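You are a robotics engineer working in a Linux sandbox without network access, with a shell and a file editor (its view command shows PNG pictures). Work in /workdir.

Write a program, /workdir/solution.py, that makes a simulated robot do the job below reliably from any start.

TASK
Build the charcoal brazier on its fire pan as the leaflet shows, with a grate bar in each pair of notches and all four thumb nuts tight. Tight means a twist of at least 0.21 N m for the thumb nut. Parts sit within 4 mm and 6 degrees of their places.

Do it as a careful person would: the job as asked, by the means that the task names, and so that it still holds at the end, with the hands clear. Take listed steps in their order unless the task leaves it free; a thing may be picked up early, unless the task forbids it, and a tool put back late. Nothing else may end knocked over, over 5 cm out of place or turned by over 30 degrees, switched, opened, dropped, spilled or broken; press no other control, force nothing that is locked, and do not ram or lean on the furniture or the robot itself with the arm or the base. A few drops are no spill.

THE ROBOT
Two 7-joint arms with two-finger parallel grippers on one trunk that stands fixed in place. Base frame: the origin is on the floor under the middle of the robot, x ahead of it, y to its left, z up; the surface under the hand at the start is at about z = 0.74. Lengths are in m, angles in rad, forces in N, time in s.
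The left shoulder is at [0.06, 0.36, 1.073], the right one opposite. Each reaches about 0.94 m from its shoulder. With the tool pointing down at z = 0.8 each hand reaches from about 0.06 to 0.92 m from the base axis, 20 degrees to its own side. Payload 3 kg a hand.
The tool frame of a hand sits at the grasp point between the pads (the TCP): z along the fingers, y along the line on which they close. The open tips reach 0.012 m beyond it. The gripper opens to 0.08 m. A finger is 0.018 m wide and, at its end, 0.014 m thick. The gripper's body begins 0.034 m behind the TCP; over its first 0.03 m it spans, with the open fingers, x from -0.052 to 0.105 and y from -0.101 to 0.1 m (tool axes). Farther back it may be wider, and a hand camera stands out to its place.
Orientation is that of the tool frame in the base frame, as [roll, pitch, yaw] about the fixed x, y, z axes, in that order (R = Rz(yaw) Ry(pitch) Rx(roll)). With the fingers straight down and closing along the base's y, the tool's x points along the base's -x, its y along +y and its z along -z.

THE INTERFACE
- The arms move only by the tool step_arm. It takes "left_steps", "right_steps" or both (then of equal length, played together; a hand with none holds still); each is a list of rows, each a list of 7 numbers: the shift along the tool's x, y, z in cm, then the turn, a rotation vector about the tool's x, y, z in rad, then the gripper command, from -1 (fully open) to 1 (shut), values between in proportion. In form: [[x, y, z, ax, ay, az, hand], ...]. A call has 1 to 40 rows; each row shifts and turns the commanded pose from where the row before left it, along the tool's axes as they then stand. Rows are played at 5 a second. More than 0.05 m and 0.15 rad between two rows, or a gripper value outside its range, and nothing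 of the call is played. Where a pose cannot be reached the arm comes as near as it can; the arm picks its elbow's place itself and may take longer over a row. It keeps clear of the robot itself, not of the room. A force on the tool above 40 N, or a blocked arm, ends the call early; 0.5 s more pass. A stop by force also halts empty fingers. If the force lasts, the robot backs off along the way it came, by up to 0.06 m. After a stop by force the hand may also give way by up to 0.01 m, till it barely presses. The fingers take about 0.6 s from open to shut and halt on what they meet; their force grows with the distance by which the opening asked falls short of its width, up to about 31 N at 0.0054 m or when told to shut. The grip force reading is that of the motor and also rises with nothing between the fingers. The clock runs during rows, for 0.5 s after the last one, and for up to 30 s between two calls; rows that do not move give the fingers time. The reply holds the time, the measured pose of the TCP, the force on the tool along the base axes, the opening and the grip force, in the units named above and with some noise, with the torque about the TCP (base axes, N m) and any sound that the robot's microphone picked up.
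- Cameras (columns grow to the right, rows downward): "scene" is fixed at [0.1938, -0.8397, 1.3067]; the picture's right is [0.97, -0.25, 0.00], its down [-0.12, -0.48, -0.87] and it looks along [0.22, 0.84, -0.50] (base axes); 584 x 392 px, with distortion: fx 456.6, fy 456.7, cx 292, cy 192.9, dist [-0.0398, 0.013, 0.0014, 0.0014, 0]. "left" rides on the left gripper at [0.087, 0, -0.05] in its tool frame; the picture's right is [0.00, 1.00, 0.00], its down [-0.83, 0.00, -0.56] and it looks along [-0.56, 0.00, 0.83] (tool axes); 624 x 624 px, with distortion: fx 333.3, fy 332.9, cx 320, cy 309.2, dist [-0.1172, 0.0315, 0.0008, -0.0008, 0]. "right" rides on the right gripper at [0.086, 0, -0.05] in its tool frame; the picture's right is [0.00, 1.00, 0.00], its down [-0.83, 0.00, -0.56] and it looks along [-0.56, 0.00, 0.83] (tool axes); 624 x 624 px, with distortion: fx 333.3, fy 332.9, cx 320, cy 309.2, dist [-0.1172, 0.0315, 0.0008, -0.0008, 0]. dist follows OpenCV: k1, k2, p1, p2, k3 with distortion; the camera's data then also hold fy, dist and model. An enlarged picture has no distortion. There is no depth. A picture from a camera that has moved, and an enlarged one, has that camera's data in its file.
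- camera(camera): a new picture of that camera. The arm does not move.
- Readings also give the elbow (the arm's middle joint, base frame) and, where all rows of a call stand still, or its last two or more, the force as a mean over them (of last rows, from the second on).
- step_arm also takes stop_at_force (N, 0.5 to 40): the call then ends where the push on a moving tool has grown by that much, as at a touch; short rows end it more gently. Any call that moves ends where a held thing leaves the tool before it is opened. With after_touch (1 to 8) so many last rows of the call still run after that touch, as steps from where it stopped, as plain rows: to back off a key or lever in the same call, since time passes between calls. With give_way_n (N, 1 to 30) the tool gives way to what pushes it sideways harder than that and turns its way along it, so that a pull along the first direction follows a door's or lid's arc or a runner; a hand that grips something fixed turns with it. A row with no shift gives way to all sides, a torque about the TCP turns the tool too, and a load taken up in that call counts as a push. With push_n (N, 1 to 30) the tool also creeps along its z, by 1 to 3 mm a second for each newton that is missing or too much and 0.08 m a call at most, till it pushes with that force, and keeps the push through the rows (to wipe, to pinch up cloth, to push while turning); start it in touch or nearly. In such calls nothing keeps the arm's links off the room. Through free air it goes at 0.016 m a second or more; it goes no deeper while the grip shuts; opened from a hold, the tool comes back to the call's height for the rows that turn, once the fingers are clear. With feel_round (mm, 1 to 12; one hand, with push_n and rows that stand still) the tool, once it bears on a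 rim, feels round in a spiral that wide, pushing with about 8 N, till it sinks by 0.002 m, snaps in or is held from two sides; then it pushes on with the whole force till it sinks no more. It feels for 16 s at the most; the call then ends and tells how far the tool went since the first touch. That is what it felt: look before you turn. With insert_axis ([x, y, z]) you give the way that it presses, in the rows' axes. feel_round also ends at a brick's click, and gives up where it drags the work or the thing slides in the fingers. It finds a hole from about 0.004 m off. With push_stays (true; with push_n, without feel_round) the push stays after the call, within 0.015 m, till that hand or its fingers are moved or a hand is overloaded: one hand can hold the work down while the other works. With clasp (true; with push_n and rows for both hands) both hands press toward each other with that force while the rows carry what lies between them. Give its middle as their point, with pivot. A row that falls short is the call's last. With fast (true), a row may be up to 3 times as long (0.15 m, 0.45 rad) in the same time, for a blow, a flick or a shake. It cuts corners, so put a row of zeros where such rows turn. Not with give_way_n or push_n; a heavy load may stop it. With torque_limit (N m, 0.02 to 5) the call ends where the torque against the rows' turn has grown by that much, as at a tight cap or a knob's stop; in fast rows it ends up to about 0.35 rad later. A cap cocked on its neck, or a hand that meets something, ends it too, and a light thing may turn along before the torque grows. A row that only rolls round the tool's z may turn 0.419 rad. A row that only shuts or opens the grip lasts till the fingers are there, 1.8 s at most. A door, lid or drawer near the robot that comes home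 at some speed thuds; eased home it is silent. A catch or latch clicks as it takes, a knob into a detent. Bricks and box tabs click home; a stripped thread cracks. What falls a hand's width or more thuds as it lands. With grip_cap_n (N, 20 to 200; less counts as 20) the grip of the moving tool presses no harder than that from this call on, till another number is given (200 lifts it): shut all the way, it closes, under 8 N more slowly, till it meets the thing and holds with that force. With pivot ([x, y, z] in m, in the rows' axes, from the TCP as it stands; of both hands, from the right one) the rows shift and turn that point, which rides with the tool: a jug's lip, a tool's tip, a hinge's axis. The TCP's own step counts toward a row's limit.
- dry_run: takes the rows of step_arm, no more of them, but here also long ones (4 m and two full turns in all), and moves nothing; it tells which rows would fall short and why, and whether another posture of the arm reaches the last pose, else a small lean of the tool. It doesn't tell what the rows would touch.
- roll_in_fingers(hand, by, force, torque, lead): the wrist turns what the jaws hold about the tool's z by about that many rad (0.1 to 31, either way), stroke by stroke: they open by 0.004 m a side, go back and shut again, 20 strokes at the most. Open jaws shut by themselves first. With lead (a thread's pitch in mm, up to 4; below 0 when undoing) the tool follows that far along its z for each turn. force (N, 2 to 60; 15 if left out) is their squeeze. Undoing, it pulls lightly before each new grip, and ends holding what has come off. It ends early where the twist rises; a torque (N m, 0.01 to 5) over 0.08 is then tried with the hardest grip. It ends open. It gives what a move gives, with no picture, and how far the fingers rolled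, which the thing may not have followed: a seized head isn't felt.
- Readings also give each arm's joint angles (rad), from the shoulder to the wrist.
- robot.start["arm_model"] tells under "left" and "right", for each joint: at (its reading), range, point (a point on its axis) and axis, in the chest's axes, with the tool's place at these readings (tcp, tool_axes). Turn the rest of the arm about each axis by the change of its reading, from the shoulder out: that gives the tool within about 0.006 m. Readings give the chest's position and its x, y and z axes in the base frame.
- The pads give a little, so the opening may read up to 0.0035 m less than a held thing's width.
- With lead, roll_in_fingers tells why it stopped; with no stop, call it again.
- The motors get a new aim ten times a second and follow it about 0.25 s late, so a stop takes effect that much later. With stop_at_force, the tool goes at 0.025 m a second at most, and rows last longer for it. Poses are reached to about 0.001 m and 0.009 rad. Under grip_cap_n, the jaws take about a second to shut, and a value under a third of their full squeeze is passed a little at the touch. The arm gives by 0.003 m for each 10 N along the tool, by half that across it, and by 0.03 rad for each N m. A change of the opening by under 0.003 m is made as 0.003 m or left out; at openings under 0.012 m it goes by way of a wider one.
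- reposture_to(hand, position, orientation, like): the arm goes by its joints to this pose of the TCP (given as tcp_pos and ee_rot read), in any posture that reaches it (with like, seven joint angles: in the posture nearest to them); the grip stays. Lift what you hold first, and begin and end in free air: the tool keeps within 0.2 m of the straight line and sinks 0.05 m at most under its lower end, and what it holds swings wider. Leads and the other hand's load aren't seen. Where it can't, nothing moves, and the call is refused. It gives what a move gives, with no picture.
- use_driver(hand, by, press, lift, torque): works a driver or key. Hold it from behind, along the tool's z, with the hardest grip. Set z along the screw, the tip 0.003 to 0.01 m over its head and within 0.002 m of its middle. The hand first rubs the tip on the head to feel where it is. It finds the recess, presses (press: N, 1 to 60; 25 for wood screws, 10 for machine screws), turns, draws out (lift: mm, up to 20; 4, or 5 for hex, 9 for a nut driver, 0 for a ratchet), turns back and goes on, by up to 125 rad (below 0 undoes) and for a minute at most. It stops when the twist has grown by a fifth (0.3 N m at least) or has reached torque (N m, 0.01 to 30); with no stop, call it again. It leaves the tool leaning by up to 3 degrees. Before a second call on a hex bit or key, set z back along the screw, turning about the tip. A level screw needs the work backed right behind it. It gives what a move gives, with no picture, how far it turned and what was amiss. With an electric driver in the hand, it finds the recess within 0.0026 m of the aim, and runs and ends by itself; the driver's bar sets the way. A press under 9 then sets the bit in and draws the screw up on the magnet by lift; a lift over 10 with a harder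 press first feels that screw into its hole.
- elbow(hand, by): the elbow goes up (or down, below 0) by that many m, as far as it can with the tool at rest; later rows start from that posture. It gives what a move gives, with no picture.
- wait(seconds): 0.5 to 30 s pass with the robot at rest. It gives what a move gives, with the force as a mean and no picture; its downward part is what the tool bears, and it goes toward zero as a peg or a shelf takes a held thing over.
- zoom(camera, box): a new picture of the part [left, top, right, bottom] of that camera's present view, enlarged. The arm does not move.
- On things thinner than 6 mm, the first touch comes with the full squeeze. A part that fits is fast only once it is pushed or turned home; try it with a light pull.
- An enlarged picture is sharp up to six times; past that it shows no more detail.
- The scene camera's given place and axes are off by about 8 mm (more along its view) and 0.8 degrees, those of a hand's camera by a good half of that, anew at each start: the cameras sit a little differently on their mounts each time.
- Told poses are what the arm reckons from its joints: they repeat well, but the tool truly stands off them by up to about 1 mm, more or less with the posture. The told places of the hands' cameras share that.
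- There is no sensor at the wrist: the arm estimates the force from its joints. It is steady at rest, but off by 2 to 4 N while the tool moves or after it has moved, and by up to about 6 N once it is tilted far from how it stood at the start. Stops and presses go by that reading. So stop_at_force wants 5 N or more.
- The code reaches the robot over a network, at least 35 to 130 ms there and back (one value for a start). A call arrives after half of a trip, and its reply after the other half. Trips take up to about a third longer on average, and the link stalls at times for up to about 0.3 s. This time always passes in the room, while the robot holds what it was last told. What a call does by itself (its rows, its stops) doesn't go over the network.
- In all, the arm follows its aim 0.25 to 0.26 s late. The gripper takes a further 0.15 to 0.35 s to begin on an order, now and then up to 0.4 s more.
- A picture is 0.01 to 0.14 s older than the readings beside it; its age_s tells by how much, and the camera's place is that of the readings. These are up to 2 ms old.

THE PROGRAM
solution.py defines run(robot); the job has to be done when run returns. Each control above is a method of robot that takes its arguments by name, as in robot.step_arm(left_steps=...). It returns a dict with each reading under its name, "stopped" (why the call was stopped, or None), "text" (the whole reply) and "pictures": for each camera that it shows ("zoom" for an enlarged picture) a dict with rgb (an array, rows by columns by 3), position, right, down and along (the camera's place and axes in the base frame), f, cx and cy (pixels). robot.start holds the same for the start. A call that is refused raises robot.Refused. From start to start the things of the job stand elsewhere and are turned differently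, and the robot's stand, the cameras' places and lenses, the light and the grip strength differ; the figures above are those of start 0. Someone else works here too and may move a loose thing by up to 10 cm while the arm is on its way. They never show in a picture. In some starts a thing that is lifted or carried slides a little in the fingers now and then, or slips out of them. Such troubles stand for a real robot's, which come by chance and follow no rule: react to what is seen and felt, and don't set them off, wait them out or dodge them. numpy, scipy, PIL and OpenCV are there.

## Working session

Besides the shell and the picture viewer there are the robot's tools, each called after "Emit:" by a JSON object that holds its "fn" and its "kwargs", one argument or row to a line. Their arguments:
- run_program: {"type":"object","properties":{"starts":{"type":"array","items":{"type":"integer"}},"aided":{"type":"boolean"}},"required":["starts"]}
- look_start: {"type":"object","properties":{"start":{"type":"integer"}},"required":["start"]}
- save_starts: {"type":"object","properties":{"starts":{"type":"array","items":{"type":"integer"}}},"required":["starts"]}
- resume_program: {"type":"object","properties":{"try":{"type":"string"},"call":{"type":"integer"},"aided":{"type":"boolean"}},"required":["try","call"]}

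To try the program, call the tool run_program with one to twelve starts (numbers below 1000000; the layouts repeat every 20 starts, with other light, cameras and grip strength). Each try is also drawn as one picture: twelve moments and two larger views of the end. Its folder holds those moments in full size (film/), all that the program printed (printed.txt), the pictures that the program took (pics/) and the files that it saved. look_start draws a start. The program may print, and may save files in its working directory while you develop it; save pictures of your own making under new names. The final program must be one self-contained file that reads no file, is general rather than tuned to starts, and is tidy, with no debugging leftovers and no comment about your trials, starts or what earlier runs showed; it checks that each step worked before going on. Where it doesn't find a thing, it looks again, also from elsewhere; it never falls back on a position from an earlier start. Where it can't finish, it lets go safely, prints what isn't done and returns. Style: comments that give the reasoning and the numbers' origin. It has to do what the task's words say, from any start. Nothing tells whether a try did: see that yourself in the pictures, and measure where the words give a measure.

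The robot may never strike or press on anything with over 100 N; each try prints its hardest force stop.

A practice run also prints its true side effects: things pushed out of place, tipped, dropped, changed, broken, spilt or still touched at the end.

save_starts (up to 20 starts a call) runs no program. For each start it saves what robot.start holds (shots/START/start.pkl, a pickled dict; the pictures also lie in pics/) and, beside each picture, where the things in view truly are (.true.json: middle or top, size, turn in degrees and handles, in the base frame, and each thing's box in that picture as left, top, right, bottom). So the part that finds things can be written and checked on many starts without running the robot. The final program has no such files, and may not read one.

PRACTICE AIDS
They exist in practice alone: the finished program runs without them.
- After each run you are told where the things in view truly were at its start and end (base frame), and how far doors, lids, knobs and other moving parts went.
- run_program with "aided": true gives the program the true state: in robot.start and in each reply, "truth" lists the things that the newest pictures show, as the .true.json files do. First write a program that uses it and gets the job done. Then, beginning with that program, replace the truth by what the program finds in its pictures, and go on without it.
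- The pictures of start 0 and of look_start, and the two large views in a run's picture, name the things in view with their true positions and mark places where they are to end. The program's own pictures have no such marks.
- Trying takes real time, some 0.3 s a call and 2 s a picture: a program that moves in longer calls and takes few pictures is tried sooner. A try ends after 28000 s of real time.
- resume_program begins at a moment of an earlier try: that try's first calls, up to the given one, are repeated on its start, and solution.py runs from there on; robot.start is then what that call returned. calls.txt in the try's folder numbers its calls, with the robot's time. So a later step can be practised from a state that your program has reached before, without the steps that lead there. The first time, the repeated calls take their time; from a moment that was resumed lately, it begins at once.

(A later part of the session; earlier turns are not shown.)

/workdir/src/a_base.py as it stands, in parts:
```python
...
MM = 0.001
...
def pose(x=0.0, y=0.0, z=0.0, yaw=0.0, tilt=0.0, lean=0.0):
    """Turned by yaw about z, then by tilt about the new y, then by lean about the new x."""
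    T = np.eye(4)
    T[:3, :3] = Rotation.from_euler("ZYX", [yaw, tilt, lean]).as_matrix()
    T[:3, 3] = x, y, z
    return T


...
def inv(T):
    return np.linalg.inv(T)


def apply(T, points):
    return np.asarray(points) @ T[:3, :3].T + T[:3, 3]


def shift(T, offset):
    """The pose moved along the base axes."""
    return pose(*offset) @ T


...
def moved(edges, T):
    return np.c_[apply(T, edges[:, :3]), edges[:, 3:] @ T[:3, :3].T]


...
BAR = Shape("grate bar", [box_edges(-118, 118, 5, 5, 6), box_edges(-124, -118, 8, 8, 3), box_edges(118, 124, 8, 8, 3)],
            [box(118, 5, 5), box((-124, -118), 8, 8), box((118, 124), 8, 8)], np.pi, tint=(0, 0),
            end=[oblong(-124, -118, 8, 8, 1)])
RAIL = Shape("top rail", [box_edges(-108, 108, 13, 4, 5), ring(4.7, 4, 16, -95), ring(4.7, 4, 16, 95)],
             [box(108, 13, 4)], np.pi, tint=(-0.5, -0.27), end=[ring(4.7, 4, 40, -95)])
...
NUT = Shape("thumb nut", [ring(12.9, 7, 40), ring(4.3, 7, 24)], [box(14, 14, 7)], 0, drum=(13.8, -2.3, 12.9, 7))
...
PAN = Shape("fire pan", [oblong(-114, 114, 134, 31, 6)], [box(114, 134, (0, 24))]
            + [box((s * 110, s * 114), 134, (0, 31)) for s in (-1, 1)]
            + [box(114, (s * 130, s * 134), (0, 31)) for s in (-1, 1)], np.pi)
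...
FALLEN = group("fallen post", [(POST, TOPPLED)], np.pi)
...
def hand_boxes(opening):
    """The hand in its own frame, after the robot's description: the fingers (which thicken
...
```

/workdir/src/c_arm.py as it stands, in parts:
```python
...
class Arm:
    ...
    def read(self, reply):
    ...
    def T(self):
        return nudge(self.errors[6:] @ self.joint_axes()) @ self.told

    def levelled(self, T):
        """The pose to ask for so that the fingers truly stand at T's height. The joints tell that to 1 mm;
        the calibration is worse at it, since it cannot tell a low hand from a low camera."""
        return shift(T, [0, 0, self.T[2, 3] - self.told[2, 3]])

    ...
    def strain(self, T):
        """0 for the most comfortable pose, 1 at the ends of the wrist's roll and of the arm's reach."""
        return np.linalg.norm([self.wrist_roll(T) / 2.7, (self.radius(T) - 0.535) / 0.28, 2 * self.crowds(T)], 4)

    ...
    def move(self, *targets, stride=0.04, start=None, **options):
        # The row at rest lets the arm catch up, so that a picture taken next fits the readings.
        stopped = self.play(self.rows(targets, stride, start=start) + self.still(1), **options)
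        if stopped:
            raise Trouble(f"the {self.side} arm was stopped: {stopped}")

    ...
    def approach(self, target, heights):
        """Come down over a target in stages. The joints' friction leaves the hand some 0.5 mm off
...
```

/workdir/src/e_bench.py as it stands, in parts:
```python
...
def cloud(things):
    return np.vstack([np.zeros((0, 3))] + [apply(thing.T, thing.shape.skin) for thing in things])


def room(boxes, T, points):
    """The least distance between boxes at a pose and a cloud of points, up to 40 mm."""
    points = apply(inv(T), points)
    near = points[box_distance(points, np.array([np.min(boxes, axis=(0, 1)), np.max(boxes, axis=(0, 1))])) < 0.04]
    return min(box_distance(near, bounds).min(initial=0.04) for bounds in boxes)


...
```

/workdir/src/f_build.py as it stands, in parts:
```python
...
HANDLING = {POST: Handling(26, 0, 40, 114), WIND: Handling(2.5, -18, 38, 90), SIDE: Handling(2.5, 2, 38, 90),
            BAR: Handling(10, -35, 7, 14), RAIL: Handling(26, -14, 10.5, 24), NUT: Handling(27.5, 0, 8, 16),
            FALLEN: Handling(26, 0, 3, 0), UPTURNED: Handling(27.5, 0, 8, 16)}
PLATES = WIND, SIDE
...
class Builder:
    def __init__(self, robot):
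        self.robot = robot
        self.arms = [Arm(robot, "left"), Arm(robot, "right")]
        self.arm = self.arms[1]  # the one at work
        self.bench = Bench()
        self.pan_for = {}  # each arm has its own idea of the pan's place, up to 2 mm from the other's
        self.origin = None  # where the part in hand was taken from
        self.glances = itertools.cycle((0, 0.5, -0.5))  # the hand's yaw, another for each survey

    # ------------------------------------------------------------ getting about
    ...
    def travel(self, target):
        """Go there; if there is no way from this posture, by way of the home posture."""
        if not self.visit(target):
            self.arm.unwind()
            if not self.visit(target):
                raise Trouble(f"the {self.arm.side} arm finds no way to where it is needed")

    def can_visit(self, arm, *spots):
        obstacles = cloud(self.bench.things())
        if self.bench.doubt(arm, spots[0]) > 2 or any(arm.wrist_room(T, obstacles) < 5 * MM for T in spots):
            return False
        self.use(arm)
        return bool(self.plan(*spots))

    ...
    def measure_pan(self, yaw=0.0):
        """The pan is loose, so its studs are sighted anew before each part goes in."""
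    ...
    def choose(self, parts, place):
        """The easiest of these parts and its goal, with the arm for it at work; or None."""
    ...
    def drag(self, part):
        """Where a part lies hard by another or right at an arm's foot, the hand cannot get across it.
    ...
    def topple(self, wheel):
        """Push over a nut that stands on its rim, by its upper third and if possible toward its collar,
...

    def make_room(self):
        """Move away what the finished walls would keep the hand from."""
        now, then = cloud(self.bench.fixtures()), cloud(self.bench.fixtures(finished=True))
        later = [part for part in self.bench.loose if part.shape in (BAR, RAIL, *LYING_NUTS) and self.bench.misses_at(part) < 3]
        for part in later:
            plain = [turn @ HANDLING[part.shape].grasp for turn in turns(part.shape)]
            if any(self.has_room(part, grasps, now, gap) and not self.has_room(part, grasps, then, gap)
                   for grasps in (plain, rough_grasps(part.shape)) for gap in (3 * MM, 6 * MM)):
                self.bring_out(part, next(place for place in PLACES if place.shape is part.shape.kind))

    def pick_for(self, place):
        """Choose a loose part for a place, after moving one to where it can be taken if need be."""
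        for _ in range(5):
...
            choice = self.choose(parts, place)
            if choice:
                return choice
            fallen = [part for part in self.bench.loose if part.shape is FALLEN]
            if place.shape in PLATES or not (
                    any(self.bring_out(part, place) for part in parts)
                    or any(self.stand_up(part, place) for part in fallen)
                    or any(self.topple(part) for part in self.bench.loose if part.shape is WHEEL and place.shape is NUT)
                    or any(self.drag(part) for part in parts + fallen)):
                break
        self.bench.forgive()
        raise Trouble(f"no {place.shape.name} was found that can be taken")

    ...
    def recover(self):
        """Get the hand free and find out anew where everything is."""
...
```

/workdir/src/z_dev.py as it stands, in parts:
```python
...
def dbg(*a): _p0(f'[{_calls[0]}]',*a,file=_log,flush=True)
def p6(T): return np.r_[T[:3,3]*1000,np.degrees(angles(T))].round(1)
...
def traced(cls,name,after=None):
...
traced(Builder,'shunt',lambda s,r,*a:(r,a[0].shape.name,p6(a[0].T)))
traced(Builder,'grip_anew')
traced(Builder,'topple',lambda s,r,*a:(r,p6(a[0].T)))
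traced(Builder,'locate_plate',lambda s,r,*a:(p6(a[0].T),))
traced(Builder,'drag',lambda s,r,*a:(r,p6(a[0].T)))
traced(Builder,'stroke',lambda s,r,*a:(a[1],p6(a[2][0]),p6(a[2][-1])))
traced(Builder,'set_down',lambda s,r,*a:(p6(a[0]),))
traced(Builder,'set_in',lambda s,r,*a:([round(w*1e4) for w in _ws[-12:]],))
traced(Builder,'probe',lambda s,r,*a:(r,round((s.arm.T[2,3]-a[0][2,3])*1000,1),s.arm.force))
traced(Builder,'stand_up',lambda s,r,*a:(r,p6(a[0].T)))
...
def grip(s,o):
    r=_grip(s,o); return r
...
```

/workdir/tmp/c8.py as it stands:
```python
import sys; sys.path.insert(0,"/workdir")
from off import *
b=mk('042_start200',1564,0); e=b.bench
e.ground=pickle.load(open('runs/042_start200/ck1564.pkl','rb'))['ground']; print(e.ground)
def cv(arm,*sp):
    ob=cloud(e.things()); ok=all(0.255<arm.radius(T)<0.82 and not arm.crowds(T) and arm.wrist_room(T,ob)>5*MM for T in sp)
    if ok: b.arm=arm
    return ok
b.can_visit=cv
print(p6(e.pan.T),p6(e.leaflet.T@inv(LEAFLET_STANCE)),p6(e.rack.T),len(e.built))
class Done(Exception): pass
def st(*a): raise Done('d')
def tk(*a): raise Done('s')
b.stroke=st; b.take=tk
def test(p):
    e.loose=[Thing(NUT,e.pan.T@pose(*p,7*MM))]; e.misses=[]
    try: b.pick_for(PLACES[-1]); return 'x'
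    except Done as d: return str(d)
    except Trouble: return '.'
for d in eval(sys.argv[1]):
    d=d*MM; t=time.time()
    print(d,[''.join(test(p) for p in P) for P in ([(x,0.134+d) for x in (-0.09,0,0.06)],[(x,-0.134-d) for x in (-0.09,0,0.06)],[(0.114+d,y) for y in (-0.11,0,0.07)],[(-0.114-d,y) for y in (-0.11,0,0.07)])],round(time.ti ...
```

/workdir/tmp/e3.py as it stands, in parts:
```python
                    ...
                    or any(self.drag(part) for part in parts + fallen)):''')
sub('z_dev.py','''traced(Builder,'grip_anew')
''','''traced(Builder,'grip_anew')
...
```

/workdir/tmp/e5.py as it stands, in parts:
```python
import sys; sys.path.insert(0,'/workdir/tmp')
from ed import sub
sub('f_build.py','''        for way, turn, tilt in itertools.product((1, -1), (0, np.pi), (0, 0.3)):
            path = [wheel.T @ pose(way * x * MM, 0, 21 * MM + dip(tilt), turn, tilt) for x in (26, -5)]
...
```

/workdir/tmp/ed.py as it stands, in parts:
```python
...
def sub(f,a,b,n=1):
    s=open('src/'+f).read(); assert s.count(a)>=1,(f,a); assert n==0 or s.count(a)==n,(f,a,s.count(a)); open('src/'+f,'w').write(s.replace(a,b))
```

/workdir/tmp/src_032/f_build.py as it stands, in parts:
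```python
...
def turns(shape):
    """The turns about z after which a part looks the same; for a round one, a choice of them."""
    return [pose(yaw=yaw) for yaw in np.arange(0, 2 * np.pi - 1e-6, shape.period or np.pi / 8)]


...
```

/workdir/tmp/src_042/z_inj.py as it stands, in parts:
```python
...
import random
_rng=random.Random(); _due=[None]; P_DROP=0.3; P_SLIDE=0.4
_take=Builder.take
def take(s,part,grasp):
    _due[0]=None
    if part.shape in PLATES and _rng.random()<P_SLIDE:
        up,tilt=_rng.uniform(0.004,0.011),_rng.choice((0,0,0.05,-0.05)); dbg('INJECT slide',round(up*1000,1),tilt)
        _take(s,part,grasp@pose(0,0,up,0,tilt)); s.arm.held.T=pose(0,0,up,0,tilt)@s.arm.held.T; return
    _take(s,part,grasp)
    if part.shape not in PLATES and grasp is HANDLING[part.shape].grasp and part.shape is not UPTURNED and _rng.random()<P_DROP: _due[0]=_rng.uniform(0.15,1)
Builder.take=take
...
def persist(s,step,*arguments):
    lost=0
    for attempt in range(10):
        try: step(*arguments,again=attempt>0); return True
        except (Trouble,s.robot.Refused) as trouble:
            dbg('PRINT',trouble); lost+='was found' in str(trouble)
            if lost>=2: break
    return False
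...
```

```bash
cd /workdir && cat > tmp/e6.py <<'E'
import sys; sys.path.insert(0,'/workdir/tmp')
from ed import sub
sub('f_build.py','''    def make_room(self):''','''    def slide_brazier(self, part):
        """The last resort for a part that lies hard by the walls: slide the brazier away from it, by the middle
        of a wall or a rail. It stays within the 5 cm that a thing may be moved. Returns whether there was a way."""
        bench, pan = self.bench, self.bench.pan
        at = apply(inv(pan.T), part.at)[:2]
        outside = np.abs(at) - PAN.half[:2]
        axis = outside.argmax()
        way = -0.04 * np.sign(at[axis]) * pan.T[:3, axis]
        others = [thing for thing in (*bench.loose, bench.rack, bench.leaflet) if thing and thing is not part]
        if (not -0.02 < outside[axis] < 0.08 or np.linalg.norm(self.slid + way) > 0.045
                or room(PAN.boxes, shift(pan.T, way), cloud(others)) < 5 * MM):
            return False
        handles = [built for built in bench.built if built.shape in (RAIL, *PLATES) and abs(built.at[axis]) > 0.05]
        for handle, arm, turn in itertools.product(handles, self.arms, turns(RAIL)):
            how = HANDLING[handle.shape]
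            hold = handle.T @ turn @ pose(z=how.grasp[2, 3])
            if (room(hand_boxes(how.opening), hold, cloud(bench.built)) > MM and arm.strain(pan.T @ hold) < 0.85
                    and self.can_visit(arm, pan.T @ hold, shift(pan.T @ hold, way))):
                self.measure_pan()
                arm.asked = how.opening
                self.travel(shift(pan.T @ hold, [0, 0, 0.05]))
                arm.approach(arm.levelled(pan.T @ hold), [0.03, 0])
                arm.grip(0)
                self.slid = self.slid + way
                arm.move(shift(arm.T, way), stride=2 * MM)
                self.release()
                self.pan_for = {arm: shift(T, way) for arm, T in self.pan_for.items()}
                pan.T = self.pan_for[arm]
                self.recover()
                return True
        return False

    def make_room(self):''')
sub('f_build.py','''        self.origin = None  # where the part in hand was taken from
''','''        self.origin = None  # where the part in hand was taken from
        self.slid = np.zeros(3)  # how far the brazier has been moved on purpose
''')
sub('f_build.py','''            parts = [part for part in self.bench.loose if part.shape.kind is place.shape and part.shape not in (FALLEN, WHEEL)]
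            choice = self.choose(parts, place)
            if choice:
                return choice
            fallen = [part for part in self.bench.loose if part.shape is FALLEN]
''','''            alike = [part for part in self.bench.loose if part.shape.kind is place.shape]
            parts = [part for part in alike if part.shape not in (FALLEN, WHEEL)]
            choice = self.choose(parts, place)
            if choice:
                return choice
            fallen = [part for part in alike if part.shape is FALLEN]
''')
sub('f_build.py','''                    or any(self.topple(part) for part in self.bench.loose if part.shape is WHEEL and place.shape is NUT)
                    or any(self.drag(part) for part in parts + fallen)):''','''                    or any(self.topple(part) for part in alike if part.shape is WHEEL)
                    or any(self.drag(part) for part in parts + fallen)
                    or any(self.slide_brazier(part) for part in alike)):''')
sub('z_dev.py','''traced(Builder,'grip_anew')
''','''traced(Builder,'grip_anew')
traced(Builder,'slide_brazier',lambda s,r,*a:(r,a[0].shape.name,p6(inv(s.bench.pan.T)@a[0].T)[:4]))
_rel=Builder.release
def release(s):
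    if sys._getframe(1).f_code.co_name=='slide_brazier': dbg('  slid force',s.arm.force,s.arm.opening)
    return _rel(s)
Builder.release=release
''')
sub('z_inj.py','P_DROP=0.3; P_SLIDE=0.4','P_DROP={NUT:0.6,BAR:0.25}; P_SLIDE=0')
sub('z_inj.py','_rng.random()<P_DROP:','_rng.random()<P_DROP.get(part.shape,0):')
sub('z_inj.py','for attempt in range(10):','for attempt in range(12):')
E
python3 tmp/e6.py; python3 - <<'E'
s=open('/workdir/tmp/c8.py').read()
s=s.replace("b.stroke=st; b.take=tk","b.stroke=st; b.take=tk\ndef mp(*a): raise Done('B')\nb.measure_pan=mp")
open('/workdir/tmp/c8.py','w').write(s)
E
timeout 570 ./py tmp/c8.py "(14,28)"; cat src/z_inj.py | sed -n 1,22p
```

```text
[[ 0.2075 -0.3828]
 [ 0.5949  0.5219]]
[399.   60.5 740.   -0.    0.    0. ] [627.3 157.3 740.    2.7   0.    0. ] [ 475.4 -239.1  740.   -81.5    0.     0. ] 17
0.014 ['BBB', 'BBB', 'BBB', 'BBB'] 11
0.028 ['BdB', 'BBB', 'BBB', 'Bdd'] 11

# ---- fault injection for testing the recoveries
import random
_rng=random.Random(); _due=[None]; P_DROP={NUT:0.6,BAR:0.25}; P_SLIDE=0
_take=Builder.take
def take(s,part,grasp):
    _due[0]=None
    if part.shape in PLATES and _rng.random()<P_SLIDE:
        up,tilt=_rng.uniform(0.004,0.011),_rng.choice((0,0,0.05,-0.05)); dbg('INJECT slide',round(up*1000,1),tilt)
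        _take(s,part,grasp@pose(0,0,up,0,tilt)); s.arm.held.T=pose(0,0,up,0,tilt)@s.arm.held.T; return
    _take(s,part,grasp)
    if part.shape not in PLATES and grasp is HANDLING[part.shape].grasp and part.shape is not UPTURNED and _rng.random()<P_DROP.get(part.shape,0): _due[0]=_rng.uniform(0.15,1)
Builder.take=take
_play2=Arm.play
def play(s,rows,**o):
    if s.held and _due[0] and len(rows)>6:
        k=int(_due[0]*len(rows)); _due[0]=None; name=s.held.shape.name; _play2(s,rows[:max(k,1)],exact=False); s.held=None
        dbg('INJECT drop',name,p6(inv(_B[0].bench.pan.T)@s.T)[:4]); s.grip(s.opening+0.014); s.grip(0)
        raise Trouble(f"the {name} was let go")
    return _play2(s,rows,**o)
Arm.play=play
def persist(s,step,*arguments):
```

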